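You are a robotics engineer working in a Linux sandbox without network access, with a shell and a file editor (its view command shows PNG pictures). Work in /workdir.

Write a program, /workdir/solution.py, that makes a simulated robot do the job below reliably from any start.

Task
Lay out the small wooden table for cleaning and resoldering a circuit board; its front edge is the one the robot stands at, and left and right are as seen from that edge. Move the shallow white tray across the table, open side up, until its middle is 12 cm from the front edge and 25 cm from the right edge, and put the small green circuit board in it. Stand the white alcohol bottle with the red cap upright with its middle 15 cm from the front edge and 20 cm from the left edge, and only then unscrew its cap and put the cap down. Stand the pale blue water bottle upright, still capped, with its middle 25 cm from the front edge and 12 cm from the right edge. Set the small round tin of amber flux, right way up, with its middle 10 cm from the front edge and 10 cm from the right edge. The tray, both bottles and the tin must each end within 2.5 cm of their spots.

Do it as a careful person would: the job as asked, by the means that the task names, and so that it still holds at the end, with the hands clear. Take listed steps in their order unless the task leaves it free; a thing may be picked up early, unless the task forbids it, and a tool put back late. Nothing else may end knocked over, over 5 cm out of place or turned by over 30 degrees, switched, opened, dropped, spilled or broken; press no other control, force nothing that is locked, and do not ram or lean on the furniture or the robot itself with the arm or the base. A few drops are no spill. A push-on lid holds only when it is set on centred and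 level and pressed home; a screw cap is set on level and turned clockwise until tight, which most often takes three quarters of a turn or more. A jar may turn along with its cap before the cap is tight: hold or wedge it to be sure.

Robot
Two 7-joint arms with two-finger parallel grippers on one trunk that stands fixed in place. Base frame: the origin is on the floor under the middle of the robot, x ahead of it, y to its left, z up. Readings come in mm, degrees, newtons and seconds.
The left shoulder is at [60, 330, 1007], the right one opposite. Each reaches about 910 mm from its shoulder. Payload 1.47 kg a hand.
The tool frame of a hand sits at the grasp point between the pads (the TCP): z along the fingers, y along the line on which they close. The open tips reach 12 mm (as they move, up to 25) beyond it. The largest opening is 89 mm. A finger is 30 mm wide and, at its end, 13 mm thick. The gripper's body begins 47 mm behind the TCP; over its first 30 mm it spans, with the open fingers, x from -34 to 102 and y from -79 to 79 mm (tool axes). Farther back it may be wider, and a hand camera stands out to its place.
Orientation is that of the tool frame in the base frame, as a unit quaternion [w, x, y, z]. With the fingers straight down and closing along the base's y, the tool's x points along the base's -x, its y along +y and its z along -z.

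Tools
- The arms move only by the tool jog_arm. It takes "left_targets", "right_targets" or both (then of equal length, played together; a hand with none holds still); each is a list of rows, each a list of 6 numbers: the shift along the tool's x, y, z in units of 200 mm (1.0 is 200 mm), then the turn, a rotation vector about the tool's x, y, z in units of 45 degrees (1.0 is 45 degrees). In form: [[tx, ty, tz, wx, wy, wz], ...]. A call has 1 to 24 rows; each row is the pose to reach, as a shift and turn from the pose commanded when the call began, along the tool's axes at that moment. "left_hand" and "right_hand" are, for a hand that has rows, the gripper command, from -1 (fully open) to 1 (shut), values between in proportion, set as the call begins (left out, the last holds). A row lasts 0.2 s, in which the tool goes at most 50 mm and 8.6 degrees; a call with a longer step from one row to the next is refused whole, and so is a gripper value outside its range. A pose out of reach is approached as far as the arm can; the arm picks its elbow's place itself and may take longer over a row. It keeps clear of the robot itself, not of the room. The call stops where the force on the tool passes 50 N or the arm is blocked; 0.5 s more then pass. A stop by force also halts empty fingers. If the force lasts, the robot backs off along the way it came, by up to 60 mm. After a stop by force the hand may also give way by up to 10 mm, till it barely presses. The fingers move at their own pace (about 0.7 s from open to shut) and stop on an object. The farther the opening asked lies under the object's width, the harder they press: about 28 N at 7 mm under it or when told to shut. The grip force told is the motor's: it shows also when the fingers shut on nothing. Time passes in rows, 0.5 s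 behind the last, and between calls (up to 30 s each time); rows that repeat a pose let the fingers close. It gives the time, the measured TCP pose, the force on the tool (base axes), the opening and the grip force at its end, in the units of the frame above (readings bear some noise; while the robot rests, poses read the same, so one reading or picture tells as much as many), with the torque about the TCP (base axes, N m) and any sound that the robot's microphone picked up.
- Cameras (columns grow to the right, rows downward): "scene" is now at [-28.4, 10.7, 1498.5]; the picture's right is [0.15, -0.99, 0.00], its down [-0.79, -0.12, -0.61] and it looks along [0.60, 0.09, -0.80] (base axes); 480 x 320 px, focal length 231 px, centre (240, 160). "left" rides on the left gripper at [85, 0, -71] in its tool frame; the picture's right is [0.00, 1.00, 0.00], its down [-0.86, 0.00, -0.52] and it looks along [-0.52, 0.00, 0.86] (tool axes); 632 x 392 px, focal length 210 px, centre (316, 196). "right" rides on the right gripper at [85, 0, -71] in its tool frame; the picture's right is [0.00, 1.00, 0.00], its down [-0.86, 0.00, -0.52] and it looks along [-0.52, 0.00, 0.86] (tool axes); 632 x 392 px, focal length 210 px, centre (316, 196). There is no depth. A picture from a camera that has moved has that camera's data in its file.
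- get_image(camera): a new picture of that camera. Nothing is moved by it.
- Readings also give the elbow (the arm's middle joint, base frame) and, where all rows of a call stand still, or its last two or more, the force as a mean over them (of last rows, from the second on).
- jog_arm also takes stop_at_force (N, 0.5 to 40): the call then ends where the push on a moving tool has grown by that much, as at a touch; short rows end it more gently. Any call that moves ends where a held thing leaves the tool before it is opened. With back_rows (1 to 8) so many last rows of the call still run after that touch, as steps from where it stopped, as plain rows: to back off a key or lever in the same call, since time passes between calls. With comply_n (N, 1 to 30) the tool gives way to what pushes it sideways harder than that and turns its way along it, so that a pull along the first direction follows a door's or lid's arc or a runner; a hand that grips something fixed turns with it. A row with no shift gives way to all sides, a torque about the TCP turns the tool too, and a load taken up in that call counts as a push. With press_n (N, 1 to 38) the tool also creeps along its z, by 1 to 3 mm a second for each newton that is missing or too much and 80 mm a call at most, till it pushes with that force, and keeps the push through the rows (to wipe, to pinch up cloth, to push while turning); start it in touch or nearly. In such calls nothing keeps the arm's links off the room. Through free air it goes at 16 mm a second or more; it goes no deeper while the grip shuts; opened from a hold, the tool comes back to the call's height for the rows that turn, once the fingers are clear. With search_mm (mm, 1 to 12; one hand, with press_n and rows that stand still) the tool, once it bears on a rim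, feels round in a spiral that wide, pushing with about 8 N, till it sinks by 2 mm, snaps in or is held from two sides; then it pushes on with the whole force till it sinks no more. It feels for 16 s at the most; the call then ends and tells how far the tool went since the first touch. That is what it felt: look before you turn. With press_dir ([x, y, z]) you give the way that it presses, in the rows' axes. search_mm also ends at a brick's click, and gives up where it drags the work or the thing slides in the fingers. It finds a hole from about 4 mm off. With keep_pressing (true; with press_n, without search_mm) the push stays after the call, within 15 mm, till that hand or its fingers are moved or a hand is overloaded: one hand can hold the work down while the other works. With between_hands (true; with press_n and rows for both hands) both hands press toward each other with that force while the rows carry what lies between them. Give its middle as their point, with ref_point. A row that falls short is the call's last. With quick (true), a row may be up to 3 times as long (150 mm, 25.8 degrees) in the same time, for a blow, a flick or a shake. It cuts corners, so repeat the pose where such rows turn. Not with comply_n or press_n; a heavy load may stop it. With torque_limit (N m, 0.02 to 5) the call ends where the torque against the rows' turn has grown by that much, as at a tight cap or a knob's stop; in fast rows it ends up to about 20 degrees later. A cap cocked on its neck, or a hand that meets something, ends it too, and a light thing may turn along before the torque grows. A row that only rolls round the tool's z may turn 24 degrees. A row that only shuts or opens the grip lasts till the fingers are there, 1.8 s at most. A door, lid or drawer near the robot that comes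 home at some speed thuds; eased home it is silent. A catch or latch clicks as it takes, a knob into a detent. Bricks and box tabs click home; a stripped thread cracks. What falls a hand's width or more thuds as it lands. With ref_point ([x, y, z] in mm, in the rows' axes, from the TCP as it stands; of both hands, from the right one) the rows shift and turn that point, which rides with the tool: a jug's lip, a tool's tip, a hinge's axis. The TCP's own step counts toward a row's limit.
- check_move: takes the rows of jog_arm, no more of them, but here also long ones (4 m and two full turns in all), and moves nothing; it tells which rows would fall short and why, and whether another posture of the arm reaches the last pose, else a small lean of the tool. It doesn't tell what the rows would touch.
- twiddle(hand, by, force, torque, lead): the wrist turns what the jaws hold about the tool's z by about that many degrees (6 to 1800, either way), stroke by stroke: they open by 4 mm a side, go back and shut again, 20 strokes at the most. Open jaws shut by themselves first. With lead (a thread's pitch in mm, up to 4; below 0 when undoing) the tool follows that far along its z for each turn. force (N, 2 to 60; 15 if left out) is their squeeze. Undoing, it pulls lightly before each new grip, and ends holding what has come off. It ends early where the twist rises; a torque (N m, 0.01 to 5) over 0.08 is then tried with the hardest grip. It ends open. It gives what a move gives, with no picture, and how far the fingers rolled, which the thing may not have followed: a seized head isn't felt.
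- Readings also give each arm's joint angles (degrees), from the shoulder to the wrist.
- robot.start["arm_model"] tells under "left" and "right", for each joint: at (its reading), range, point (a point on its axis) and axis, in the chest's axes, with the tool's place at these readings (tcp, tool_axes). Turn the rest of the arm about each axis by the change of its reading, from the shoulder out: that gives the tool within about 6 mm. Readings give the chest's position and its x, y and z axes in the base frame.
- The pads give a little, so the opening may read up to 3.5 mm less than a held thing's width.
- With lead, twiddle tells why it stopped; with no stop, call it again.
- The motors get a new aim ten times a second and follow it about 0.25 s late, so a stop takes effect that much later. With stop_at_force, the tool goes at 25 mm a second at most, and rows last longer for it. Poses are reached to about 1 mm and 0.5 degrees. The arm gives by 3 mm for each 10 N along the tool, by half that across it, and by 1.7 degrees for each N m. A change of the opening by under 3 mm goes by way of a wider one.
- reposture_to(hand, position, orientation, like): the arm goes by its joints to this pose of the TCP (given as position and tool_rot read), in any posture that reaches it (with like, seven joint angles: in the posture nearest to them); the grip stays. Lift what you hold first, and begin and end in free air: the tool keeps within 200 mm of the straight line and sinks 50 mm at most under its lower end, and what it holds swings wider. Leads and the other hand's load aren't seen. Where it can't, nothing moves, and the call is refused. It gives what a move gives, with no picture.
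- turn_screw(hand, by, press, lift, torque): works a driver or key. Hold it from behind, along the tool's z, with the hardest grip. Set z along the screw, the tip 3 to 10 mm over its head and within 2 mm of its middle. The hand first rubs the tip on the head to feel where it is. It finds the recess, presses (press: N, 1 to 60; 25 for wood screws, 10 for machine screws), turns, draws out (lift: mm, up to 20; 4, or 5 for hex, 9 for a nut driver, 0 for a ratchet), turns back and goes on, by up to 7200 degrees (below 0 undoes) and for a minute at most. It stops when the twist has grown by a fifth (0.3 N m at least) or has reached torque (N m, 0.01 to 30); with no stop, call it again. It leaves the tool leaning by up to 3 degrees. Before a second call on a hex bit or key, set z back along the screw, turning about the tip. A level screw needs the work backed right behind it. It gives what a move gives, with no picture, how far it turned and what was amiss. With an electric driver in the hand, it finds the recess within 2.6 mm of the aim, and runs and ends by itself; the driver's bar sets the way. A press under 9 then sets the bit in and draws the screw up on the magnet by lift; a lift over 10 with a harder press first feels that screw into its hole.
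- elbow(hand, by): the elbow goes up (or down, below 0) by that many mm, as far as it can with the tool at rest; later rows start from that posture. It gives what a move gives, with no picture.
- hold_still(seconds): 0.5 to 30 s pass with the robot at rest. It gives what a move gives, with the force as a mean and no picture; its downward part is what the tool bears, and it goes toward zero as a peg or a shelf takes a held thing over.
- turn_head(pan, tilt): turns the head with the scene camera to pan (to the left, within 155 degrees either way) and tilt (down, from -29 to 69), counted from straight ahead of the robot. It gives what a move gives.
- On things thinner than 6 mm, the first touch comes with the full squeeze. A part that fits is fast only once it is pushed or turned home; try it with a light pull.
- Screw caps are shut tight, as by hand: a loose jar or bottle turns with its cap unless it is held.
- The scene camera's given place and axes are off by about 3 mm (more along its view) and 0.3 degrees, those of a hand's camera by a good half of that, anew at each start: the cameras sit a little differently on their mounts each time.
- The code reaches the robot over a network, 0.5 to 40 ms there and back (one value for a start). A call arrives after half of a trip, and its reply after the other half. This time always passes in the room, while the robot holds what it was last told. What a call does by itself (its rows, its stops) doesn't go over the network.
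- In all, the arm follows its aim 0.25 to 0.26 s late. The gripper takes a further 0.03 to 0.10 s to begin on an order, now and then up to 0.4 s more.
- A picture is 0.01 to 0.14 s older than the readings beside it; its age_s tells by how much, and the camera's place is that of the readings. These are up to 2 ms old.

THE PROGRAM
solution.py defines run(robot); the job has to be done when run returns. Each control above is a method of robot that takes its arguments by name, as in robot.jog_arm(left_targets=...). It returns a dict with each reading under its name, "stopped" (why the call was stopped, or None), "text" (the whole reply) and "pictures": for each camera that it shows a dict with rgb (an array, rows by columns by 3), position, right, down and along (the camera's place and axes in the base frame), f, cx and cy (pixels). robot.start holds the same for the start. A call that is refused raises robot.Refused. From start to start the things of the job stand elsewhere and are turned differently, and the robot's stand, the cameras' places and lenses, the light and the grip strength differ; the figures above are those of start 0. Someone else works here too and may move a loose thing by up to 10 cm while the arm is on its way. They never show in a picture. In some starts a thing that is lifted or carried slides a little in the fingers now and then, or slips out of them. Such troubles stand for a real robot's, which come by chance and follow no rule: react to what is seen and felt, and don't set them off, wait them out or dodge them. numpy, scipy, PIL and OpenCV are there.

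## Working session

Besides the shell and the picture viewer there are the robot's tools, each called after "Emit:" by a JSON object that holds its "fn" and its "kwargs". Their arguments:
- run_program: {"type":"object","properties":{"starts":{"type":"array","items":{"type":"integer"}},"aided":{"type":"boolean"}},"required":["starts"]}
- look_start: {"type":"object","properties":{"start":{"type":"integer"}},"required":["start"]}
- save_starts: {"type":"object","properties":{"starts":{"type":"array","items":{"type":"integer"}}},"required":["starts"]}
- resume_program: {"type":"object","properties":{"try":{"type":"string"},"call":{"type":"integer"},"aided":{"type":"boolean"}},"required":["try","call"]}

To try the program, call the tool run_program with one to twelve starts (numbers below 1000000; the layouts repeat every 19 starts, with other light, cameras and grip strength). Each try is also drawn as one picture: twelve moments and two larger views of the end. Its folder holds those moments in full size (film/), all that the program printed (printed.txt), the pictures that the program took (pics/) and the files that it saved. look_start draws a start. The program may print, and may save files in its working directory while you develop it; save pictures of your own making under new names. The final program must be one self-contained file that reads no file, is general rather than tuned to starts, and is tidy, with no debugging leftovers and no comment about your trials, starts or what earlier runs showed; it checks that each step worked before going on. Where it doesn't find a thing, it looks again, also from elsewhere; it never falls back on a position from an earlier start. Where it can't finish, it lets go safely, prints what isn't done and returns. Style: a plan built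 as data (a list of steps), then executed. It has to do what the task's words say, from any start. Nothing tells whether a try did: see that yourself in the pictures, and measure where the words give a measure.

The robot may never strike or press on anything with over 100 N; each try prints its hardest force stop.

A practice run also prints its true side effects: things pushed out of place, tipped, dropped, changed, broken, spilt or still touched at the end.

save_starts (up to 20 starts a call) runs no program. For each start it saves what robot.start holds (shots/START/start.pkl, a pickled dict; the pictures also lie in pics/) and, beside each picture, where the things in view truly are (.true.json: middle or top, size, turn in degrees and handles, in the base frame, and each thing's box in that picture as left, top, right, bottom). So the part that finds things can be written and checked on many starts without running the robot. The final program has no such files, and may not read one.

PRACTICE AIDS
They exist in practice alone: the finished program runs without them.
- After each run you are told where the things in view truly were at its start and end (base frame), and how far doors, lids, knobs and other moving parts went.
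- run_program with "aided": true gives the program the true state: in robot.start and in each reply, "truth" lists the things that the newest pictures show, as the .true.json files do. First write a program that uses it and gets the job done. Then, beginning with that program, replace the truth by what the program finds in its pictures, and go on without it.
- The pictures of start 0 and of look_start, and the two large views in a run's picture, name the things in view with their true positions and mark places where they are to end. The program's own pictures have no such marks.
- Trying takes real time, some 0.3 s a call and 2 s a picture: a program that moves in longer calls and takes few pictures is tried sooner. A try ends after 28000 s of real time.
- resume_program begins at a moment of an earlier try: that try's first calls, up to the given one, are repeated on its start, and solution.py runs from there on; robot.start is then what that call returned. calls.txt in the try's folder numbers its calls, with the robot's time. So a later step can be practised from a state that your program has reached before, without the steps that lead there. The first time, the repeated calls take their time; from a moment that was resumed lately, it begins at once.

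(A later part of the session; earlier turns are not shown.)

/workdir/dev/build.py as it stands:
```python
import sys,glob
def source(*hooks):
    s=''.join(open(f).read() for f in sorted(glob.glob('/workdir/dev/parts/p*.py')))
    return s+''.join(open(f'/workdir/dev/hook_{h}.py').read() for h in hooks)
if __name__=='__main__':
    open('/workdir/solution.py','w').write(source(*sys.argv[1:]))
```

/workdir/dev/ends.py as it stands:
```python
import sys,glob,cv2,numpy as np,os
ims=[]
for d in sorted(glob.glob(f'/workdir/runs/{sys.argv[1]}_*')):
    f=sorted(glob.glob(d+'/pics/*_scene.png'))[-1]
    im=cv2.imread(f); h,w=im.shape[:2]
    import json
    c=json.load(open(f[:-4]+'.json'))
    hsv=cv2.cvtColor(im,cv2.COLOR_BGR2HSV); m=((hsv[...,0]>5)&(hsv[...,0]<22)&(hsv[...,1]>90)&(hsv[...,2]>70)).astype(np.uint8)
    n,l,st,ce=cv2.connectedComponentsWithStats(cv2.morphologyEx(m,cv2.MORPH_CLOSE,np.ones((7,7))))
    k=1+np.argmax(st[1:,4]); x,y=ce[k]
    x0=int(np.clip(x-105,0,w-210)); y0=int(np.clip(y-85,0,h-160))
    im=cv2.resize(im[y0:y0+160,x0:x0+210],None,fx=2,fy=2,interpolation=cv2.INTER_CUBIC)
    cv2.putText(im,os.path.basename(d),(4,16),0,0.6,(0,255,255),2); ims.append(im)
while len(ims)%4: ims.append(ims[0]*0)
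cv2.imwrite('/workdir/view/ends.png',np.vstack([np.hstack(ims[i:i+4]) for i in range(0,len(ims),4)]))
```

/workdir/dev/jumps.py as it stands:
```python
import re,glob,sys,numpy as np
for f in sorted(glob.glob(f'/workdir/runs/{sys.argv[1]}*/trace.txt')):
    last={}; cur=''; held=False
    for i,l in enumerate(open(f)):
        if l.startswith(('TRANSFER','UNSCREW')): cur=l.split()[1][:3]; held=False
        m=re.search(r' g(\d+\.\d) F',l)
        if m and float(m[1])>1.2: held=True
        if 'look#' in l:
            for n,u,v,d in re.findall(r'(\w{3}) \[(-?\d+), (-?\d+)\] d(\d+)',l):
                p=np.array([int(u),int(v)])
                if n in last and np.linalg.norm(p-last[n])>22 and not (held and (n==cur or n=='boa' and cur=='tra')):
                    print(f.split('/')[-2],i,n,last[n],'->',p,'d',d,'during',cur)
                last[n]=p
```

Emit:
{"fn": "run_program", "kwargs": {"starts": [95,106,107,108,109,111,113,104,102,110,97,99]}}

```text
start 95: the program ran to its end; ended at 256 s after 174 calls; force stops 0; side effects: none; picture: runs/034_start95/film.png
truly, at the start (base frame, mm): parts tray middle [551.0, 25.0, 768.0], turned -45.0 degrees; side table top [629.0, -177.0, 760.0], turned -45.0 degrees; bare logic board middle [466.0, -37.0, 761.0], turned -132.0 degrees; alcohol bottle middle [424.0, 212.0, 846.0], turned -45.0 degrees; side table middle [658.0, 50.0, 380.0], turned -45.0 degrees; distilled water bottle middle [819.0, -31.0, 846.0], turned 63.0 degrees; flux tin middle [407.0, -3.0, 767.0], turned 176.0 degrees; lid middle [424.0, 212.0, 927.0], turned -45.0 degrees
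truly, at the end (base frame, mm): parts tray middle [589.0, -114.0, 768.0], turned -45.0 degrees; side table top [629.0, -177.0, 760.0], turned -45.0 degrees; bare logic board middle [585.0, -112.0, 765.0], turned -45.0 degrees; alcohol bottle middle [477.0, 43.0, 846.0], turned -60.0 degrees; side table middle [658.0, 50.0, 380.0], turned -45.0 degrees; distilled water bottle middle [775.0, -108.0, 846.0], turned 63.0 degrees; flux tin middle [684.0, -226.0, 767.0], turned 174.0 degrees
the table is laid out

start 106: the program ran to its end; ended at 247 s after 173 calls; force stops 0; side effects: none; picture: runs/034_start106/film.png
truly, at the start (base frame, mm): parts tray middle [575.0, -19.0, 768.0], turned -45.0 degrees; side table top [629.0, -177.0, 760.0], turned -45.0 degrees; bare logic board middle [488.0, -73.0, 761.0], turned 83.0 degrees; alcohol bottle middle [610.0, 147.0, 846.0], turned -42.0 degrees; side table middle [658.0, 50.0, 380.0], turned -45.0 degrees; distilled water bottle middle [890.0, -45.0, 846.0], turned 151.0 degrees; flux tin middle [358.0, 79.0, 767.0], turned -137.0 degrees; lid middle [610.0, 147.0, 927.0], turned -42.0 degrees
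truly, at the end (base frame, mm): parts tray middle [594.0, -113.0, 768.0], turned -45.0 degrees; side table top [629.0, -177.0, 760.0], turned -45.0 degrees; bare logic board middle [593.0, -117.0, 765.0], turned 135.0 degrees; alcohol bottle middle [478.0, 42.0, 846.0], turned -55.0 degrees; side table middle [658.0, 50.0, 380.0], turned -45.0 degrees; distilled water bottle middle [776.0, -111.0, 846.0], turned 151.0 degrees; flux tin middle [683.0, -232.0, 767.0], turned -151.0 degrees
the table is laid out

start 107: the program ran to its end; ended at 283 s after 193 calls; force stops 0; side effects: none; picture: runs/034_start107/film.png
truly, at the start (base frame, mm): parts tray middle [580.0, 91.0, 768.0], turned -45.0 degrees; side table top [629.0, -177.0, 760.0], turned -45.0 degrees; bare logic board middle [497.0, 39.0, 761.0], turned 50.0 degrees; alcohol bottle middle [437.0, 215.0, 846.0], turned 148.0 degrees; side table middle [658.0, 50.0, 380.0], turned -45.0 degrees; distilled water bottle middle [656.0, 180.0, 846.0], turned -77.0 degrees; flux tin middle [341.0, 92.0, 767.0], turned 115.0 degrees; lid middle [437.0, 215.0, 927.0], turned 148.0 degrees; lid middle [656.0, 180.0, 927.0], turned -77.0 degrees
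truly, at the end (base frame, mm): parts tray middle [595.0, -112.0, 768.0], turned -45.0 degrees; side table top [629.0, -177.0, 760.0], turned -45.0 degrees; bare logic board middle [594.0, -113.0, 765.0], turned 135.0 degrees; alcohol bottle middle [478.0, 45.0, 846.0], turned 133.0 degrees; side table middle [658.0, 50.0, 380.0], turned -45.0 degrees; distilled water bottle middle [775.0, -109.0, 846.0], turned -106.0 degrees; flux tin middle [684.0, -233.0, 767.0], turned 65.0 degrees
put the board in the tray: the right arm was stopped in row 4 (right hand): the held thing left the tool; the commanded pose is now the measured one
the table is laid out

start 108: the program ran to its end; ended at 257 s after 174 calls; force stops 0; side effects: none; picture: runs/034_start108/film.png
truly, at the start (base frame, mm): parts tray middle [684.0, 206.0, 768.0], turned -45.0 degrees; side table top [629.0, -177.0, 760.0], turned -45.0 degrees; bare logic board middle [556.0, 66.0, 761.0], turned 8.0 degrees; alcohol bottle middle [449.0, 238.0, 846.0], turned -102.0 degrees; side table middle [658.0, 49.0, 380.0], turned -45.0 degrees; distilled water bottle middle [722.0, 9.0, 846.0], turned -105.0 degrees; flux tin middle [375.0, 139.0, 767.0], turned -18.0 degrees; lid middle [449.0, 238.0, 927.0], turned -102.0 degrees; lid middle [722.0, 9.0, 927.0], turned -105.0 degrees
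truly, at the end (base frame, mm): parts tray middle [593.0, -114.0, 768.0], turned -46.0 degrees; side table top [629.0, -177.0, 760.0], turned -45.0 degrees; bare logic board middle [594.0, -119.0, 765.0], turned -47.0 degrees; alcohol bottle middle [481.0, 43.0, 846.0], turned -116.0 degrees; side table middle [658.0, 49.0, 380.0], turned -45.0 degrees; distilled water bottle middle [778.0, -116.0, 846.0], turned -121.0 degrees; flux tin middle [689.0, -231.0, 767.0], turned -79.0 degrees
the table is laid out

start 109: the program ran to its end; ended at 243 s after 175 calls; force stops 0; side effects: none; picture: runs/034_start109/film.png
truly, at the start (base frame, mm): parts tray middle [564.0, 25.0, 768.0], turned -45.0 degrees; side table top [629.0, -177.0, 760.0], turned -45.0 degrees; bare logic board middle [472.0, -79.0, 761.0], turned -99.0 degrees; alcohol bottle middle [462.0, 239.0, 846.0], turned 54.0 degrees; side table middle [658.0, 50.0, 380.0], turned -45.0 degrees; distilled water bottle middle [767.0, 2.0, 846.0], turned -13.0 degrees; flux tin middle [308.0, 91.0, 767.0], turned 128.0 degrees; lid middle [462.0, 239.0, 927.0], turned 54.0 degrees; lid middle [767.0, 2.0, 927.0], turned -13.0 degrees
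truly, at the end (base frame, mm): parts tray middle [594.0, -112.0, 768.0], turned -46.0 degrees; side table top [629.0, -177.0, 760.0], turned -45.0 degrees; bare logic board middle [590.0, -111.0, 765.0], turned -46.0 degrees; alcohol bottle middle [479.0, 40.0, 846.0], turned 40.0 degrees; side table middle [658.0, 50.0, 380.0], turned -45.0 degrees; distilled water bottle middle [778.0, -111.0, 846.0], turned -28.0 degrees; flux tin middle [686.0, -234.0, 767.0], turned 84.0 degrees
the table is laid out

start 111: the program ran to its end; ended at 301 s after 216 calls; force stops 0; side effects: none; picture: runs/034_start111/film.png
truly, at the start (base frame, mm): parts tray middle [574.0, 123.0, 768.0], turned -45.0 degrees; side table top [629.0, -177.0, 760.0], turned -45.0 degrees; bare logic board middle [486.0, 69.0, 761.0], turned 25.0 degrees; alcohol bottle middle [442.0, 180.0, 846.0], turned 155.0 degrees; side table middle [658.0, 50.0, 380.0], turned -45.0 degrees; distilled water bottle middle [696.0, -20.0, 846.0], turned 29.0 degrees; flux tin middle [362.0, 35.0, 767.0], turned -140.0 degrees; lid middle [442.0, 180.0, 927.0], turned 155.0 degrees; lid middle [696.0, -20.0, 927.0], turned 29.0 degrees
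truly, at the end (base frame, mm): parts tray middle [595.0, -109.0, 768.0], turned -45.0 degrees; side table top [629.0, -177.0, 760.0], turned -45.0 degrees; bare logic board middle [600.0, -111.0, 765.0], turned -45.0 degrees; alcohol bottle middle [481.0, 47.0, 846.0], turned 141.0 degrees; side table middle [658.0, 50.0, 380.0], turned -45.0 degrees; distilled water bottle middle [780.0, -110.0, 846.0], turned 14.0 degrees; flux tin middle [684.0, -231.0, 767.0], turned 176.0 degrees
set the tray on its spot: the tray is not where it was
put the board in the tray: the right arm was stopped in row 10 (right hand): the held thing left the tool; the commanded pose is now the measured one
the table is laid out

start 113: the program ran to its end; ended at 253 s after 175 calls; force stops 0; side effects: none; picture: runs/034_start113/film.png
truly, at the start (base frame, mm): parts tray middle [684.0, 193.0, 768.0], turned -45.0 degrees; side table top [665.0, -141.0, 760.0], turned -45.0 degrees; bare logic board middle [605.0, 108.0, 761.0], turned -43.0 degrees; alcohol bottle middle [507.0, 168.0, 846.0], turned 22.0 degrees; side table middle [693.0, 85.0, 380.0], turned -45.0 degrees; distilled water bottle middle [846.0, 18.0, 846.0], turned 180.0 degrees; flux tin middle [312.0, 107.0, 767.0], turned 92.0 degrees; lid middle [507.0, 168.0, 927.0], turned 22.0 degrees
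truly, at the end (base frame, mm): parts tray middle [629.0, -77.0, 768.0], turned -45.0 degrees; side table top [665.0, -141.0, 760.0], turned -45.0 degrees; bare logic board middle [632.0, -75.0, 765.0], turned -136.0 degrees; alcohol bottle middle [519.0, 79.0, 846.0], turned 6.0 degrees; side table middle [693.0, 85.0, 380.0], turned -45.0 degrees; distilled water bottle middle [815.0, -78.0, 846.0], turned 165.0 degrees; flux tin middle [721.0, -195.0, 767.0], turned 47.0 degrees
the table is laid out

start 104: the program ran to its end; ended at 280 s after 193 calls; force stops 0; side effects: none; picture: runs/034_start104/film.png
truly, at the start (base frame, mm): parts tray middle [471.0, 75.0, 768.0], turned -45.0 degrees; side table top [629.0, -106.0, 760.0], turned -45.0 degrees; bare logic board middle [394.0, 25.0, 761.0], turned -152.0 degrees; alcohol bottle middle [522.0, 319.0, 846.0], turned -136.0 degrees; side table middle [658.0, 120.0, 380.0], turned -45.0 degrees; distilled water bottle middle [789.0, 145.0, 846.0], turned -19.0 degrees; flux tin middle [431.0, 218.0, 767.0], turned -46.0 degrees; lid middle [522.0, 319.0, 927.0], turned -136.0 degrees; lid middle [789.0, 145.0, 927.0], turned -19.0 degrees
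truly, at the end (base frame, mm): parts tray middle [600.0, -39.0, 768.0], turned -45.0 degrees; side table top [629.0, -106.0, 760.0], turned -45.0 degrees; bare logic board middle [602.0, -42.0, 765.0], turned -135.0 degrees; alcohol bottle middle [477.0, 119.0, 846.0], turned -166.0 degrees; side table middle [658.0, 120.0, 380.0], turned -45.0 degrees; distilled water bottle middle [782.0, -36.0, 846.0], turned -34.0 degrees; flux tin middle [687.0, -161.0, 767.0], turned -93.0 degrees
set the tin on its spot: the tin is not where it was
the table is laid out

start 102: the program ran to its end; ended at 280 s after 202 calls; force stops 0; side effects: none; picture: runs/034_start102/film.png
truly, at the start (base frame, mm): parts tray middle [599.0, 18.0, 768.0], turned -45.0 degrees; side table top [665.0, -212.0, 760.0], turned -45.0 degrees; bare logic board middle [446.0, -92.0, 761.0], turned -29.0 degrees; alcohol bottle middle [510.0, -27.0, 846.0], turned -37.0 degrees; side table middle [693.0, 14.0, 380.0], turned -45.0 degrees; distilled water bottle middle [845.0, -167.0, 846.0], turned 152.0 degrees; flux tin middle [405.0, 93.0, 767.0], turned 110.0 degrees; lid middle [510.0, -27.0, 927.0], turned -37.0 degrees
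truly, at the end (base frame, mm): parts tray middle [628.0, -147.0, 768.0], turned -45.0 degrees; side table top [665.0, -212.0, 760.0], turned -45.0 degrees; bare logic board middle [627.0, -149.0, 765.0], turned -45.0 degrees; alcohol bottle middle [515.0, 7.0, 846.0], turned -37.0 degrees; side table middle [693.0, 14.0, 380.0], turned -45.0 degrees; distilled water bottle middle [813.0, -148.0, 846.0], turned 152.0 degrees; flux tin middle [723.0, -268.0, 767.0], turned 79.0 degrees
set the tray on its spot: there is no room to take the tray
the table is laid out

start 110: the program ran to its end; ended at 263 s after 172 calls; force stops 0; side effects: none; picture: runs/034_start110/film.png
truly, at the start (base frame, mm): parts tray middle [623.0, -385.0, 768.0], turned -90.0 degrees; side table top [320.0, -570.0, 760.0], turned -90.0 degrees; bare logic board middle [306.0, -394.0, 761.0], turned 12.0 degrees; alcohol bottle middle [529.0, -258.0, 846.0], turned -167.0 degrees; side table middle [500.0, -430.0, 380.0], turned -90.0 degrees; distilled water bottle middle [593.0, -708.0, 846.0], turned 22.0 degrees; flux tin middle [517.0, -176.0, 767.0], turned -100.0 degrees; lid middle [529.0, -258.0, 927.0], turned -167.0 degrees; lid middle [593.0, -708.0, 927.0], turned 22.0 degrees
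truly, at the end (base frame, mm): parts tray middle [339.0, -503.0, 768.0], turned -90.0 degrees; side table top [320.0, -570.0, 760.0], turned -90.0 degrees; bare logic board middle [330.0, -502.0, 765.0], turned 88.0 degrees; alcohol bottle middle [370.0, -311.0, 846.0], turned 178.0 degrees; side table middle [500.0, -430.0, 380.0], turned -90.0 degrees; distilled water bottle middle [472.0, -631.0, 846.0], turned 22.0 degrees; flux tin middle [321.0, -654.0, 767.0], turned -159.0 degrees; lid middle [472.0, -631.0, 927.0], turned 22.0 degrees
the table is laid out

start 97: the program ran to its end; ended at 278 s after 192 calls; force stops 0; side effects: none; picture: runs/034_start97/film.png
truly, at the start (base frame, mm): parts tray middle [500.0, 52.0, 768.0], turned -45.0 degrees; side table top [629.0, -177.0, 760.0], turned -45.0 degrees; bare logic board middle [417.0, -50.0, 761.0], turned -32.0 degrees; alcohol bottle middle [473.0, 224.0, 846.0], turned 178.0 degrees; side table middle [658.0, 50.0, 380.0], turned -45.0 degrees; distilled water bottle middle [639.0, 186.0, 846.0], turned -38.0 degrees; flux tin middle [379.0, 93.0, 767.0], turned 61.0 degrees; lid middle [473.0, 224.0, 927.0], turned 178.0 degrees; lid middle [639.0, 186.0, 927.0], turned -38.0 degrees
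truly, at the end (base frame, mm): parts tray middle [592.0, -114.0, 768.0], turned -45.0 degrees; side table top [629.0, -177.0, 760.0], turned -45.0 degrees; bare logic board middle [591.0, -113.0, 765.0], turned -45.0 degrees; alcohol bottle middle [477.0, 42.0, 846.0], turned 162.0 degrees; side table middle [658.0, 50.0, 380.0], turned -45.0 degrees; distilled water bottle middle [778.0, -111.0, 846.0], turned -68.0 degrees; flux tin middle [688.0, -233.0, 767.0], turned 51.0 degrees
put the board in the tray: the board is not where it was
the table is laid out

start 99: the program ran to its end; ended at 267 s after 175 calls; force stops 0; side effects: none; picture: runs/034_start99/film.png
truly, at the start (base frame, mm): parts tray middle [656.0, 69.0, 768.0], turned -45.0 degrees; side table top [665.0, -212.0, 760.0], turned -45.0 degrees; bare logic board middle [490.0, -91.0, 761.0], turned 39.0 degrees; alcohol bottle middle [515.0, 163.0, 846.0], turned 87.0 degrees; side table middle [693.0, 14.0, 380.0], turned -45.0 degrees; distilled water bottle middle [902.0, -119.0, 846.0], turned -24.0 degrees; flux tin middle [416.0, 66.0, 767.0], turned 56.0 degrees; lid middle [515.0, 163.0, 927.0], turned 87.0 degrees
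truly, at the end (base frame, mm): parts tray middle [628.0, -150.0, 768.0], turned -45.0 degrees; side table top [665.0, -212.0, 760.0], turned -45.0 degrees; bare logic board middle [628.0, -148.0, 765.0], turned 134.0 degrees; alcohol bottle middle [512.0, 6.0, 846.0], turned 74.0 degrees; side table middle [693.0, 14.0, 380.0], turned -45.0 degrees; distilled water bottle middle [814.0, -149.0, 846.0], turned -24.0 degrees; flux tin middle [723.0, -269.0, 767.0], turned 42.0 degrees
the table is laid out
```

```bash
cd /workdir; python3 dev/jumps.py 034; for s in 111 104 97; do echo == $s; grep -B9 -A6 "not where it was" runs/034_start$s/trace.txt | cut -c1-190; done; python3 dev/ends.py 034
```

```text
034_start104 123 tin [ 93 188] -> [ 65 149] d 3 during tin
034_start104 128 tin [ 65 149] -> [ 45 120] d 4 during tin
034_start111 12 tra [212 272] -> [284 271] d 2 during tra
034_start97 31 boa [221  38] -> [248 131] d 2 during boa
== 111
    30.3 reposture R [ 469.4 -285.9  399.3   67.2   34.7] J[-40, -44, -2, 131, 30, 77, -67] w88.7 g0.1 F[0.0, -0.9, 0.3] dq=2.8 
    32.3 reposture L [196.1 273.3 222.6  -0.4  14.7] J[17, 4, 2, 114, 8, 49, -31] w88.7 g0.0 F[-0.4, 0.9, 0.3] dq=0.9 
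    33.0 jog_arm   L [195.4 274.4 223.7  -0.2  14.7] J[17, 4, 2, 114, 8, 49, -31] w88.7 g0.1 F[-0.5, -0.1, 0.6] {'left_hand': -1.0} 
   look#1 rsl | tra [212, 273] d2 | boa [186, 173] d2 | tin [120, 61] d3 | alc [75, 221] d2= | wat [397, 259] d3= | cap - | clutter 3 cpu 0.4
    35.8 jog_arm   L [197.6 274.   84.   -0.2  15.2] J[16, 16, 4, 124, 12, 28, -35] w88.7 g0.1 F[0.2, -0.2, -0.2]  
   look#2 sl | tra [212, 272] d2 | boa [188, 172] d3 | tin [121, 60] d4 | alc [75, 221] d2= | wat [397, 259] d3= | cap - | clutter 3 cpu 0.3
    38.8 jog_arm   L [207.4 272.1  47.4  -0.2  15. ] J[17, 21, 4, 123, 12, 23, -35] w88.7 g0.0 F[0.4, -0.4, 0.3]  
   look#3 sl | tra [284, 271] d2 | boa [188, 172] d3= | tin [120, 66] d6 | alc [75, 221] d2= | wat [397, 259] d3= | cap - | clutter 3 cpu 0.5
    41.6 jog_arm   L [191.5 271.6 221.6  -0.1  15. ] J[16, 3, 3, 116, 8, 48, -30] w88.7 g0.0 F[0.3, 0.0, -0.6]  
set the tray on its spot: the tray is not where it was
SURVEY {'tray'} cpu 27.7
    43.8 reposture L [-213.3  376.3  399.8   29.7   34.9] J[-50, -43, -1, 131, 31, 78, -68] w88.7 g0.1 F[0.4, -0.7, 0.3] dq=1.0 
    46.7 reposture R [297.2 173.5 380.7  77.2  35.1] J[26, -2, 7, 105, 1, 42, 0] w88.7 g0.1 F[-0.1, -0.3, 0.0] dq=6.9 
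   look#4 slr | tra [284, 274] d3 | boa [185, 173] d3 | tin [122, 63] d4 | alc [75, 221] d2 | wat [397, 258] d3 | cap - | clutter 3 cpu 0.4
TRANSFER tray left turn180 w75 lean15 shift-30 [390.  120.    0.   44.7] cpu 33.8
    55.6 reposture R [ 469.1 -285.5  400.6   67.3   34.8] J[-39, -43, -3, 131, 30, 77, -67] w88.7 g0.1 F[0.8, -0.3, -0.1] dq=3.9 
== 104
   230.5 reposture L [-197.9  331.3  400.1   35.7   35.2] J[-54, -43, -2, 131, 31, 78, -68] w55.1 g0.0 F[-0.1, 0.2, 0.0] dq=2.2 
   234.1 reposture R [ 87.3 178.9 229.5  29.8  15. ] J[64, 35, -4, 67, -13, 75, 79] w54.6 g0.2 F[0.5, 0.7, 0.6] dq=0.5 
   235.0 jog_arm   R [ 87.4 178.9 229.3  29.8  14.9] J[64, 35, -4, 67, -13, 75, 79] w72.1 g0.2 F[0.1, -0.7, 0.4] {'right_hand': -0.62} 
   look#28 lsr | tra [396, 128] d4= | boa [398, 132] d5= | tin [93, 188] d3 | alc [195, 151] d2= | wat - | cap [287, 203] d3 | clutter 3 cpu 0.2
   237.8 jog_arm   R [ 83.  182.3  85.6  29.8  14.9] J[64, 41, -4, 80, -14, 56, 84] w72.1 g0.0 F[0.0, 0.4, 0.1]  
   look#29 sr | tra - | boa - | tin [93, 188] d3 | alc - | wat [519, 255] d2= | cap - | clutter 3 cpu 0.1
   239.7 jog_arm   R [ 89.3 186.8  48.6  29.8  15.4] J[64, 45, -4, 81, -15, 52, 84] w72.1 g0.1 F[-0.3, 0.5, 0.5]  
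   look#30 sr | tra - | boa - | tin [65, 149] d3 | alc - | wat [519, 255] d2= | cap - | clutter 3 cpu 0.2
   242.6 jog_arm   R [ 75.7 179.2 229.3  29.9  15.3] J[65, 35, -4, 66, -13, 75, 80] w72.1 g0.1 F[0.0, -0.2, -1.1]  
set the tin on its spot: the tin is not where it was
SURVEY {'tray'} cpu 59.6
   245.1 reposture R [299.6 131.9 379.8  82.1  35.1] J[38, -2, -1, 105, 0, 42, 0] w72.1 g0.0 F[-0.1, 0.0, -0.2] dq=1.2 
   look#31 slr | tra [396, 125] d3 | boa [399, 126] d3 | tin [45, 120] d4 | alc [195, 151] d2= | wat [519, 255] d2= | cap [284, 204] d3 | clutter 3 cpu 0.3
TRANSFER tin right turn60 w50 lean0 shift0 [540.  100.    0.   44.9] cpu 61.8
   248.7 reposture R [ 43.7 120.  226.8 105.   -0.3] J[60, 27, 1, 77, -1, 76, 2] w72.1 g0.1 F[-0.7, -0.4, 0.4] dq=1.4 
   249.4 jog_arm   R [ 45.1 120.3 227.  104.9  -0.1] J[60, 27, 1, 77, -1, 76, 2] w72.1 g0.1 F[-0.5, 0.8, 0.0] {'right_hand': -0.62} 
== 97
    58.6 reposture L [-211.8  377.8  399.4   29.7   35.1] J[-50, -44, -1, 132, 32, 78, -69] w88.9 g0.0 F[-0.3, -0.1, 0.1] dq=0.4 
    61.5 reposture R [222.4  31.5 229.7 102.2  14.9] J[31, -16, 4, 134, 9, 48, -27] w88.9 g0.1 F[-0.1, -0.2, -0.5] dq=1.6 
    63.4 jog_arm   R [222.   32.2 229.7 102.2  14.9] J[31, -15, 4, 133, 9, 48, -27] w70.7 g0.0 F[-0.6, 0.3, -0.3] {'right_hand': -0.6} 
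   look#6 lsr | tra [392, 117] d3 | boa [220, 39] d2 | tin [93, 116] d4 | alc [67, 275] d3 | wat [211, 363] d3= | cap - | clutter 3 cpu 0.4
    66.3 jog_arm   R [219.9  29.6  83.7 102.3  14.9] J[32, -1, 5, 146, 14, 22, -32] w70.7 g0.0 F[-0.3, 0.6, 0.0]  
   look#7 sr | tra [394, 117] d4 | boa [221, 38] d2 | tin [91, 114] d2 | alc [67, 275] d3= | wat [211, 363] d3= | cap - | clutter 3 cpu 0.2
    69.1 jog_arm   R [224.   41.1  45.  102.6  15. ] J[32, 8, 6, 144, 16, 15, -36] w70.7 g0.0 F[-0.2, 0.0, 0.9]  
   look#8 sr | tra [394, 117] d4= | boa [248, 131] d2 | tin [91, 114] d3 | alc [67, 275] d3= | wat [211, 363] d3= | cap - | clutter 3 cpu 0.5
    72.3 jog_arm   R [227.3  23.6 227.7 102.6  15.1] J[29, -17, 5, 135, 10, 48, -29] w70.7 g0.1 F[0.0, -0.6, 0.4]  
put the board in the tray: the board is not where it was
SURVEY {'tray'} cpu 34.2
    73.6 reposture R [297.  177.  379.7  77.5  34.8] J[29, -1, 4, 104, 0, 42, 0] w70.7 g0.0 F[0.2, 0.2, 0.3] dq=3.5 
   look#9 slr | tra [390, 117] d4 | boa [248, 131] d2= | tin [91, 114] d3= | alc [66, 274] d2 | wat [211, 363] d3 | cap - | clutter 3 cpu 0.4
TRANSFER board right turn270 w60 lean15 shift0 [ 390.   116.7    3.  -179.6] cpu 36.5
    77.4 reposture R [250.2 122.1 229.4 102.9  15. ] J[29, 2, 5, 115, 8, 50, -29] w70.7 g0.0 F[0.3, 0.0, 0.8] dq=2.2 
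    78.1 jog_arm   R [250.3 122.1 229.2 102.9  15. ] J[29, 2, 5, 115, 8, 50, -28] w70.7 g0.0 F[-0.3, 0.2, -0.3] {'right_hand': -0.6} 
```

View /workdir/view/ends.png

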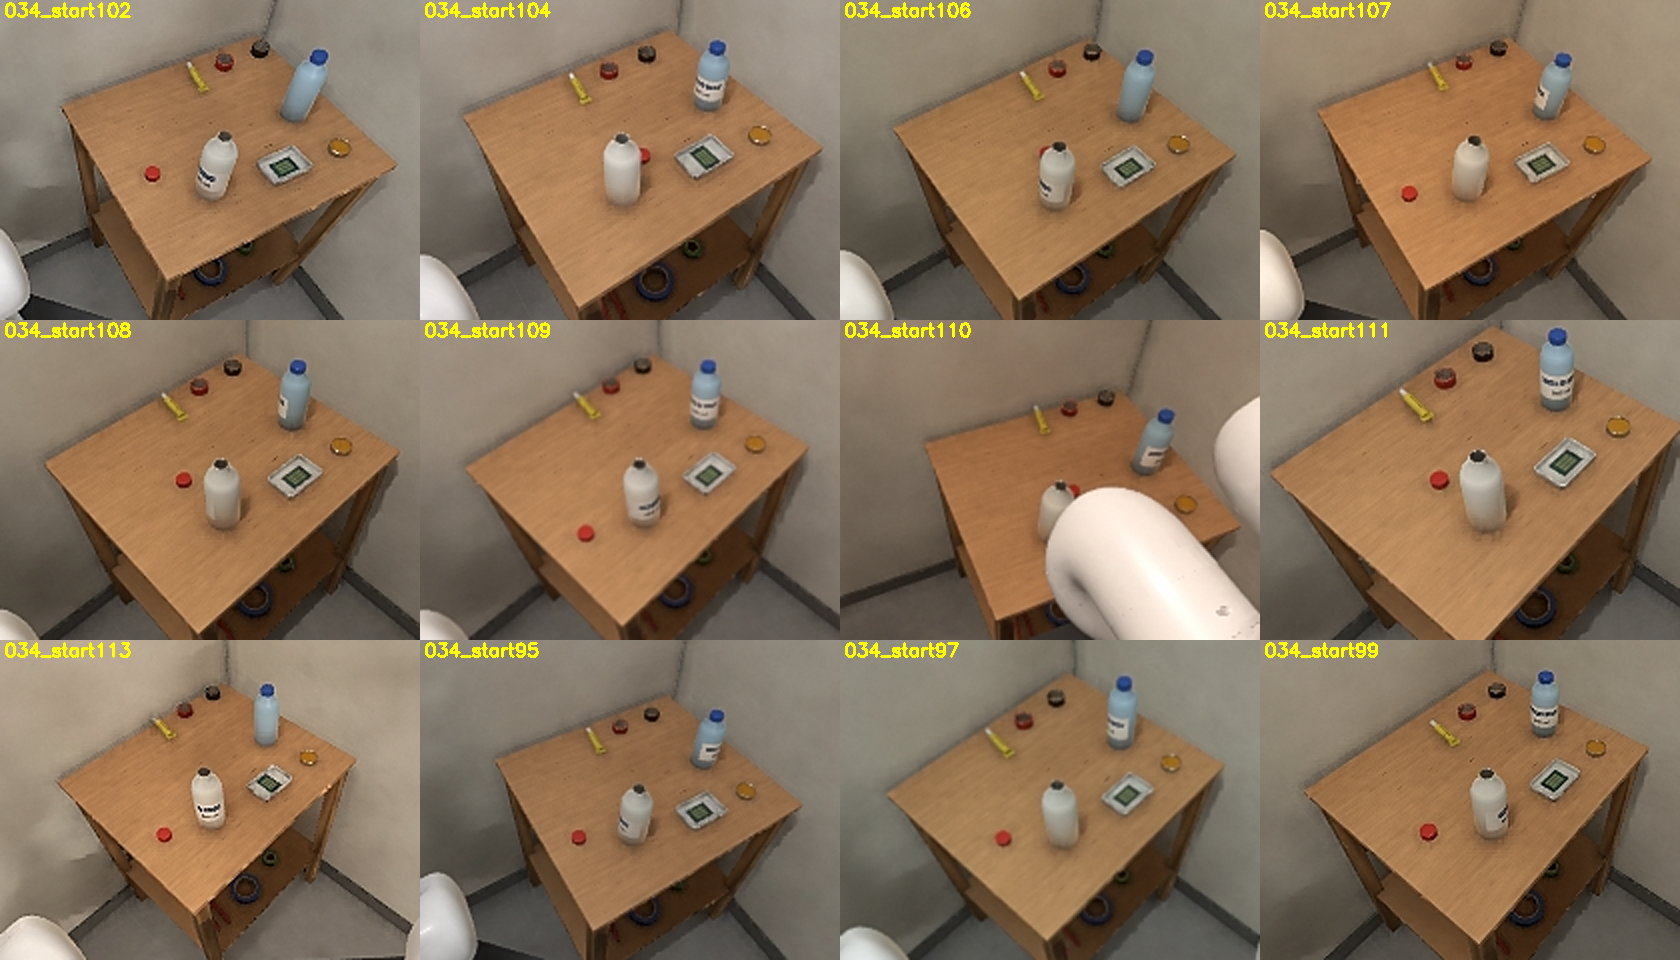

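```bash
cd /workdir && python3 dev/build.py && wc -l solution.py && awk 'length>120' solution.py | wc -l && sed -n 1,420p solution.py
```

```text
1614 solution.py
0
"""Lay out a small table for cleaning and resoldering a circuit board.

All places are in the robot's base frame, in mm and degrees. A hand's pose is the array
(x, y, z, azimuth, lean): the camera side of the hand faces the azimuth, the fingers lean
that way from straight down, and they close along a level line.
"""
from collections import Counter
from dataclasses import dataclass, replace
from itertools import islice, product

import cv2
import numpy as np
from scipy.ndimage import gaussian_filter1d, map_coordinates
from scipy.sparse import csr_matrix
from scipy.sparse.csgraph import dijkstra
from scipy.spatial.transform import Rotation

SIDES = ("left", "right")
OTHER = {"left": "right", "right": "left"}
UP = np.array([0.0, 0.0, 1.0])
TABLE_SIZE = np.array([640.0, 560.0])
TOP = 760.0
FULL_OPENING = 88.9


# ---------------------------------------------------------------- geometry

def wrap(angle, period=360):
    return (angle + period / 2) % period - period / 2


def heading(angle):
    """The level unit vector, or vectors, at this azimuth."""
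    a = np.radians(angle)
    return np.stack([np.cos(a), np.sin(a), np.zeros_like(a)], -1)


def bearing(vector):
    return np.degrees(np.arctan2(vector[..., 1], vector[..., 0]))


def turned(xy, angle):
    c, s = np.cos(np.radians(angle)), np.sin(np.radians(angle))
    return np.stack([c * xy[..., 0] - s * xy[..., 1], s * xy[..., 0] + c * xy[..., 1]], -1)


def unit(vectors):
    return vectors / (np.linalg.norm(vectors, axis=-1, keepdims=True) + 1e-9)


def distance(a, b):
    return float(np.hypot(a[0] - b[0], a[1] - b[1]))


def tool_axes(pose):
    """The tool's x, y and z axes as columns, for one pose or many."""
    out, lean = heading(pose[..., 3]), np.radians(pose[..., 4])[..., None]
    x = out * np.cos(lean) + UP * np.sin(lean)
    z = out * np.sin(lean) - UP * np.cos(lean)
    return np.stack([x, heading(pose[..., 3] - 90), z], -1)


def shifted(pose, by):
    return pose + np.array([*by, 0, 0, 0][:5])


def raised(pose, by):
    return shifted(pose, by * UP)


def backed_off(pose, by):
    return shifted(pose, -by * tool_axes(pose)[:, 2])


def facing(pose, azimuth):
    """The same pose, its azimuth counted within half a turn of the one given."""
    return np.array([*pose[:3], azimuth + wrap(pose[3] - azimuth), pose[4]])


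def subdivide(corners, step=20.0, turn=6.0):
    """Poses in small steps along the line through the corners, without the first one."""
    poses = []
    for a, b in zip(corners, corners[1:]):
        count = max(np.linalg.norm((b - a)[:3]) / step, np.linalg.norm((b - a)[3:]) / turn, 1)
        poses.extend(np.linspace(a, b, int(np.ceil(count)) + 1)[1:])
    return np.array(poses)


def resample(corners, step, turn):
    """Poses evenly spaced along a line of many corners, without the first one."""
    gaps = np.diff(corners, axis=0)
    lengths = np.maximum(np.linalg.norm(gaps[:, :3], axis=1) / step, np.linalg.norm(gaps[:, 3:], axis=1) / turn)
    marks = np.cumsum([0, *lengths])
    even = np.linspace(0, marks[-1], int(marks[-1]) + 2)[1:]
    return np.stack([np.interp(even, marks, column) for column in np.transpose(corners)], -1)


def prism(xy, top, half=(0, 0), radius=0, yaw=0):
    """An upright block with rounded corners that reaches down to the floor."""
    return (xy[0], xy[1], yaw, half[0], half[1], radius, top)


def clearance(balls, prisms):
    """The least gap between the balls (..., n, 4) and the prisms."""
    x, y, z, size = np.ascontiguousarray(np.moveaxis(balls, -1, 0), np.float32)
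    least = np.full_like(x, 999)
    for at_x, at_y, yaw, half_x, half_y, radius, top in np.array(prisms, np.float32):
        a, b, over = x - at_x, y - at_y, z - top
        if half_x or half_y:
            c, s = np.cos(np.radians(yaw)), np.sin(np.radians(yaw))
            side = corner_gap(np.abs(c * a + s * b) - half_x, np.abs(c * b - s * a) - half_y)
        else:
            side = np.sqrt(a * a + b * b)
        np.minimum(least, corner_gap(side - radius, over), out=least)
    return (least - size).min(-1)


def corner_gap(a, b):
    """The signed distance from a right-angled corner, given those from its two faces."""
    return np.sqrt(np.maximum(a, 0) ** 2 + np.maximum(b, 0) ** 2) + np.minimum(np.maximum(a, b), 0)


def gap_between(balls, others):
    """The least gap between the balls (..., n, 4) and the other balls (m, 4)."""
    a, b = balls[..., :3], others[:, :3]
    squares = (a ** 2).sum(-1)[..., None] + (b ** 2).sum(-1) - 2 * a @ b.T
    return (np.sqrt(np.maximum(squares, 0)) - balls[..., 3:] - others[:, 3]).min((-1, -2))


@dataclass(frozen=True)
class Table:
    """The table top. Its own axes run from the front left corner to the right and to the back."""
    middle: np.ndarray
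    yaw: float

    def to_base(self, uv):
        return self.middle + turned(np.asarray(uv, float) - TABLE_SIZE / 2, self.yaw)

    def to_own(self, xy):
        return turned(xy - self.middle, -self.yaw) + TABLE_SIZE / 2

    def inset(self, xy):
        """How far inside the nearest edge a place lies."""
        uv = self.to_own(xy)
        return np.minimum(uv, TABLE_SIZE - uv).min(-1)

    def grid(self, step, inset=0):
        u, v = (np.arange(inset, size - inset + 1, step) for size in TABLE_SIZE)
        return self.to_base(np.stack(np.meshgrid(u, v), -1))

    def block(self, top):
        return prism(self.middle, top, TABLE_SIZE / 2, yaw=self.yaw)

    def walls(self):
        """The walls that stand just behind the table and to its right."""
        width, depth = TABLE_SIZE
        return [prism(self.to_base(uv), 3000, half, yaw=self.yaw)
                for uv, half in (((0, depth + 105), (2000, 100)), ((width + 115, 0), (100, 2000)))]


# ---------------------------------------------------------------- the robot's body

FINGER_BALLS = 18
ROBOT_TRUNK = [prism((12, 0), 750, (150, 462)), prism((-105, 0), 1600, radius=50),
               prism((60, 330), 1075, radius=90), prism((60, -330), 1075, radius=90)]


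def tip_reach(opening):
    """How far the fingertips reach beyond the TCP."""
    return np.sqrt(55 ** 2 - (opening / 2 - 9) ** 2) - 29.7


def hand_balls(opening):
    """Balls (x, y, z, radius) that fill the hand, in its own frame, the fingers first."""
    tip, half = tip_reach(opening), opening / 2
    balls = [(x, s * (half + 6.5), tip - back, 6.5) for s in (-1, 1) for x in (-9, 0, 9) for back in (6.5, 19, 31)]
    for s in (-1, 1):
        balls += [(0, s * (half + 11), tip - 44, 14), (0, s * (half + 24), tip - 58, 12), (0, s * 72, -62, 17),
                  (3, s * 22, -95, 36), (0, s * 14, -135, 41)]
        balls += [(x, s * y, -62, 16) for x in (-6, 18) for y in (13, 38)]
    balls += [(-44, 0, -105, 25), (91, 0, -84, 23), (62, 0, -104, 12), (0, 0, -175, 46), (0, 0, -220, 42),
              (0, 0, -265, 42)]
    return np.array(balls, float)


def placed(balls, position, axes):
    """Balls of the tool frame in the base frame, for one pose of the tool or many."""
    middles = position[..., None, :] + balls[:, :3] @ np.swapaxes(axes, -1, -2)
    return np.concatenate([middles, np.broadcast_to(balls[:, 3:], middles.shape[:-1] + (1,))], -1)


def hand_at(poses, opening):
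    return placed(hand_balls(opening), poses[..., :3], tool_axes(poses))


class Arm:
    """The kinematics of one arm, to foresee where its links go."""

    def __init__(self, start, side):
        model = start["arm_model"][side]
        chest, chest_axes = np.array(start["chest position"]), np.array(start["chest axes"])
        self.zero, self.range = np.array(model["at"]), np.array(model["range"])
        self.points = chest + np.array(model["point"]) @ chest_axes
        self.axes = np.array(model["axis"]) @ chest_axes
        self.axes /= np.linalg.norm(self.axes, axis=1, keepdims=True)
        self.tcp = chest + np.array(model["tcp"]) @ chest_axes
        self.tool = Rotation.from_matrix((np.array(model["tool_axes"]) @ chest_axes).T).as_matrix()
        self.crosses = np.cross(np.eye(3), self.axes[:, None, :])
        self.shoulder = self.points[1]

    def forward(self, joints):
        """The TCP, the tool's axes, and a point and the axis of each joint."""
        angles = np.radians(joints - self.zero)[:, None, None]
        spins = np.eye(3) + np.sin(angles) * self.crosses + (1 - np.cos(angles)) * (self.crosses @ self.crosses)
        turn, shift, points, axes = np.eye(3), np.zeros(3), np.empty((7, 3)), np.empty((7, 3))
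        for i in range(7):
            points[i], axes[i] = turn @ self.points[i] + shift, turn @ self.axes[i]
            turn = turn @ spins[i]
            shift = points[i] - turn @ self.points[i]
        return turn @ self.tcp + shift, turn @ self.tool, points, axes

    def is_easy(self, joints):
        """No joint is near its end, the elbow is bent, and the hand's camera is well off the forearm."""
        free = np.minimum(joints - self.range[:, 0], self.range[:, 1] - joints).min()
        return free > 12 and joints[3] > 34 and min(joints[5], 0) * np.cos(np.radians(joints[6])) > -47

    def solve(self, joints, position, axes, rounds):
        """The joints that reach a pose by the least motion, as in the robot's jog, or None."""
        for _ in range(rounds):
            tcp, tool, points, hinges = self.forward(joints)
            error = np.concatenate([(position - tcp) / 1000, cv2.Rodrigues(axes @ tool.T)[0].ravel()])
            if np.abs(error).max() < 5e-4:
                return joints if self.is_easy(joints) else None
            jacobian = np.hstack([np.cross(hinges, tcp - points) / 1000, hinges])
            step = np.degrees(jacobian @ np.linalg.solve(jacobian.T @ jacobian + 1e-5 * np.eye(6), error))
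            joints = joints + step * min(1, 15 / np.abs(step).max())
        return None

    def posture(self, pose, swivel=0):
        """Joints for a pose with the elbow up, or swivelled to one side, or None."""
        axes = tool_axes(pose)
        joints = np.array([0, 10, swivel, 100, 0, 90 - pose[4], 0], float)
        tcp, tool = self.forward(joints)[:2]
        wrist = pose[:3] - 247 * axes[:, 2]
        swing = bearing(wrist - self.shoulder) - bearing(tcp - 247 * tool[:, 2] - self.shoulder)
        joints[0] = wrap(swing) * np.sign(self.axes[0, 2])
        _, tool, _, hinges = self.forward(joints)
        joints[6] = wrap(bearing(tool[:, 1]) - bearing(axes[:, 1])) * np.sign(hinges[6] @ tool[:, 2])
        return self.solve(joints, pose[:3], axes, 40)

    def follow(self, joints, poses):
        """The joints along a jog through the poses, or None if the arm can't go smoothly."""
        path = [joints]
        for position, axes in zip(poses[:, :3], tool_axes(poses)):
            joints = self.solve(path[-1], position, axes, 6)
            if joints is None or np.abs(joints - path[-1]).max() > 14:
                return None
            path.append(joints)
        return np.array(path[1:])

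    def stretch(self, poses):
        """How far the wrist joint is from the shoulder, at the least."""
        along = tool_axes(poses)[..., 2]
        wrist = poses[..., :3] - 247 * along - self.shoulder
        ahead = (wrist * along).sum(-1)
        return np.hypot(ahead, np.linalg.norm(wrist - ahead[..., None] * along, axis=-1) - 76)

    def twist(self, poses):
        """How far the hand is turned from facing away from the shoulder."""
        return wrap(poses[..., 3] - bearing(poses[..., :3] - self.shoulder))

    def strain(self, poses):
        """A cost for poses that are awkward for the arm, infinite for those out of its reach."""
        stretch, twist = self.stretch(poses), np.abs(self.twist(poses))
        cost = 0.1 * twist + 0.4 * np.clip(stretch - 570, 0, None) + 0.3 * np.clip(340 - stretch, 0, None)
        return np.where((twist < 158) & (stretch > 200) & (stretch < 636), cost, np.inf)

    def balls(self, joints, opening):
        """Balls that fill the hand and the arm, those of the upper arm last."""
        tcp, tool, points, hinges = self.forward(joints)
        wrist, elbow = points[5], points[3]
        fore = hinges[4] * np.sign(hinges[4] @ (elbow - wrist))
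        links = [(*(wrist + back * fore + s * hinges[5]), r) for back, r in ((0, 56), (70, 48)) for s in (-25, 25)]
        links += [(*(wrist + back * fore), 56) for back in (130, 190, 250, 310)]
        links += [(*(elbow + s * hinges[3]), 66) for s in (-50, 50)]
        links += [(*(self.shoulder + share * (points[2] - self.shoulder)), 62) for share in (0.8, 0.55)]
        return np.vstack([placed(hand_balls(opening), tcp, tool), links])


# ---------------------------------------------------------------- the things

@dataclass(frozen=True)
class Place:
    """Where a thing is: its middle, its turn and how high its underside is over the table."""
    xy: np.ndarray
    yaw: float = 0.0
    lift: float = 0.0
    inside: tuple = ()      # the thing that it lies in, if any
    doubt: float = np.inf   # how far off it may be


@dataclass(frozen=True)
class Grip:
    """The ways in which a thing may be taken."""
    spans: tuple            # (the hand's azimuth against the thing's, the width it closes on, its cost)
    leans: tuple            # the best first
    floor: float            # the fingertips' height over the thing's underside; at 0 they slide on the table
    inset: float            # how far inside the pads' lowest corner the thing's middle line lies
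    slack: float            # how much wider than the thing the fingers open
    squeeze: float = 12     # how much narrower than the thing they are told to close
    lift: float = 24        # how high it is carried
    shifts: tuple = (0,)    # how far off its middle it may be taken


@dataclass(frozen=True)
class Mark:
    """The coloured part by which a thing is found: a rounded block between two heights."""
    colours: tuple          # its own, then what it may look like under glare
    half: tuple
    radius: float
    low: float
    high: float
    vagueness: float = 1


@dataclass(frozen=True)
class Kind:
    half: tuple             # half length and width of the core of its outline
    tiers: tuple            # (radius round that core, top), from the bottom up
    mark: Mark
    grip: Grip

    @property
    def is_round(self):
        return not any(self.half)

    @property
    def is_tall(self):
        return self.tiers[-1][1] > 50

    @property
    def reach(self):
        return np.hypot(*self.half) + self.tiers[0][0]

    def blocks(self, place):
        """Prisms that cover the thing with a safety margin."""
        side, over = (12, 12) if self.is_tall else (4, 1.5)
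        return [prism(place.xy, TOP + place.lift + top + over, self.half, radius + side, place.yaw)
                for radius, top in self.tiers]

    def balls(self, place):
        """Balls that fill a bottle, to tell what it hides."""
        return np.array([(*place.xy, TOP + place.lift + z, radius)
                         for z, radius in ((25, 34), (55, 34), (85, 34), (115, 34), (145, 20), (166, 18))])

    def underside(self, place):
        """Balls of no size that cover the thing's underside."""
        rim = outline(self.half, self.tiers[0][0])[0]
        points = np.vstack([rim[::2], rim[::6] / 2] if self.is_round else [rim * 1.03, rim[::4] / 2])
        return np.array([(*xy, TOP + place.lift, 0) for xy in place.xy + turned(points, place.yaw)])


def outline(half, radius):
    """Points round a circle or a rounded rectangle, and the outward direction at each."""
    if not any(half):
        normals = heading(np.arange(0, 360, 15.0))[:, :2]
        return radius * normals, normals
    count = 7 if max(half) < 100 else 20
    normals = np.repeat([[1.0, 0], [0, 1], [-1, 0], [0, -1]], count, axis=0)
    along = np.tile(np.linspace(-0.85, 0.85, count), 4)[:, None] * normals[:, ::-1]
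    return (normals + along) * half + radius * normals, normals


def all_round(width):
    return tuple((turn, width, 0) for turn in range(0, 360, 15))


CAP_WIDTH = 35
BOTTLE_TIERS = ((35, 130), (30, 145), (18, 175))
# The fingertips stay above a cap's lower rim, which could otherwise catch on a pad as they open.
BY_THE_CAP = Grip(all_round(CAP_WIDTH), (0, 15, 30, 45, 60, 75), floor=161, inset=10, slack=32, lift=20)
BY_THE_NECK = replace(BY_THE_CAP, spans=all_round(26), floor=158)
BY_THE_BODY = Grip(all_round(69), (85, 75, 65), floor=62, inset=17, slack=20)
ON_THE_CAP = Grip(all_round(CAP_WIDTH), (0,), floor=160, inset=0, slack=20)
CAP_IN_HAND = replace(ON_THE_CAP, floor=1)

KINDS = {
    "tray": Kind((52, 34.5), ((3, 16),), Mark(("pale",), (52, 34.5), 3, 0, 16),
                 Grip(((0, 75, 0), (180, 75, 0)), (0, 15, 30, 45, -15, -30), floor=5.5, inset=12, slack=14,
                      shifts=(0, -15, 15, -30, 30))),
    "board": Kind((30, 21), ((0, 3),), Mark(("green", "not wood"), (30, 21), 0, 0, 1),
                  Grip(((90, 60, 0), (270, 60, 0), (0, 42, 20), (180, 42, 20)), (15, 25, -15), floor=0, inset=2,
                       slack=11, squeeze=3, lift=30)),
    "tin": Kind((0, 0), ((25, 14),), Mark(("amber", "not wood"), (0, 0), 24, 12, 14),
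                Grip(all_round(50), (0, 15, 30, 45, -15, -30), floor=2.5, inset=8, slack=22, lift=26)),
    "alcohol bottle": Kind((0, 0), BOTTLE_TIERS, Mark(("red",), (0, 0), 17.5, 159, 175), BY_THE_CAP),
    "water bottle": Kind((0, 0), BOTTLE_TIERS, Mark(("blue",), (0, 0), 17.5, 159, 175), BY_THE_CAP),
    "cap": Kind((0, 0), ((17.5, 16),), Mark(("red",), (0, 0), 17.5, 0, 16),
                Grip(all_round(CAP_WIDTH), (0, 15, 30, 45), floor=2.5, inset=8, slack=22)),
}
OPEN_BOTTLE = Kind((0, 0), BOTTLE_TIERS, Mark(("white",), (0, 0), 33, 22, 138, vagueness=2), BY_THE_NECK)
TABLE_MARK = Mark(("wood",), tuple(TABLE_SIZE / 2), 0, 0, 0)
TRAY_FLOOR = 3.0
CEILING = TOP + 187


@dataclass(frozen=True)
class Hold:
    """One way of holding a thing."""
    side: str
    grip: Grip
    turn: float
    width: float
    lean: float
    shift: float

    @property
    def opening(self):
        return min(self.width + self.grip.slack, FULL_OPENING)
```

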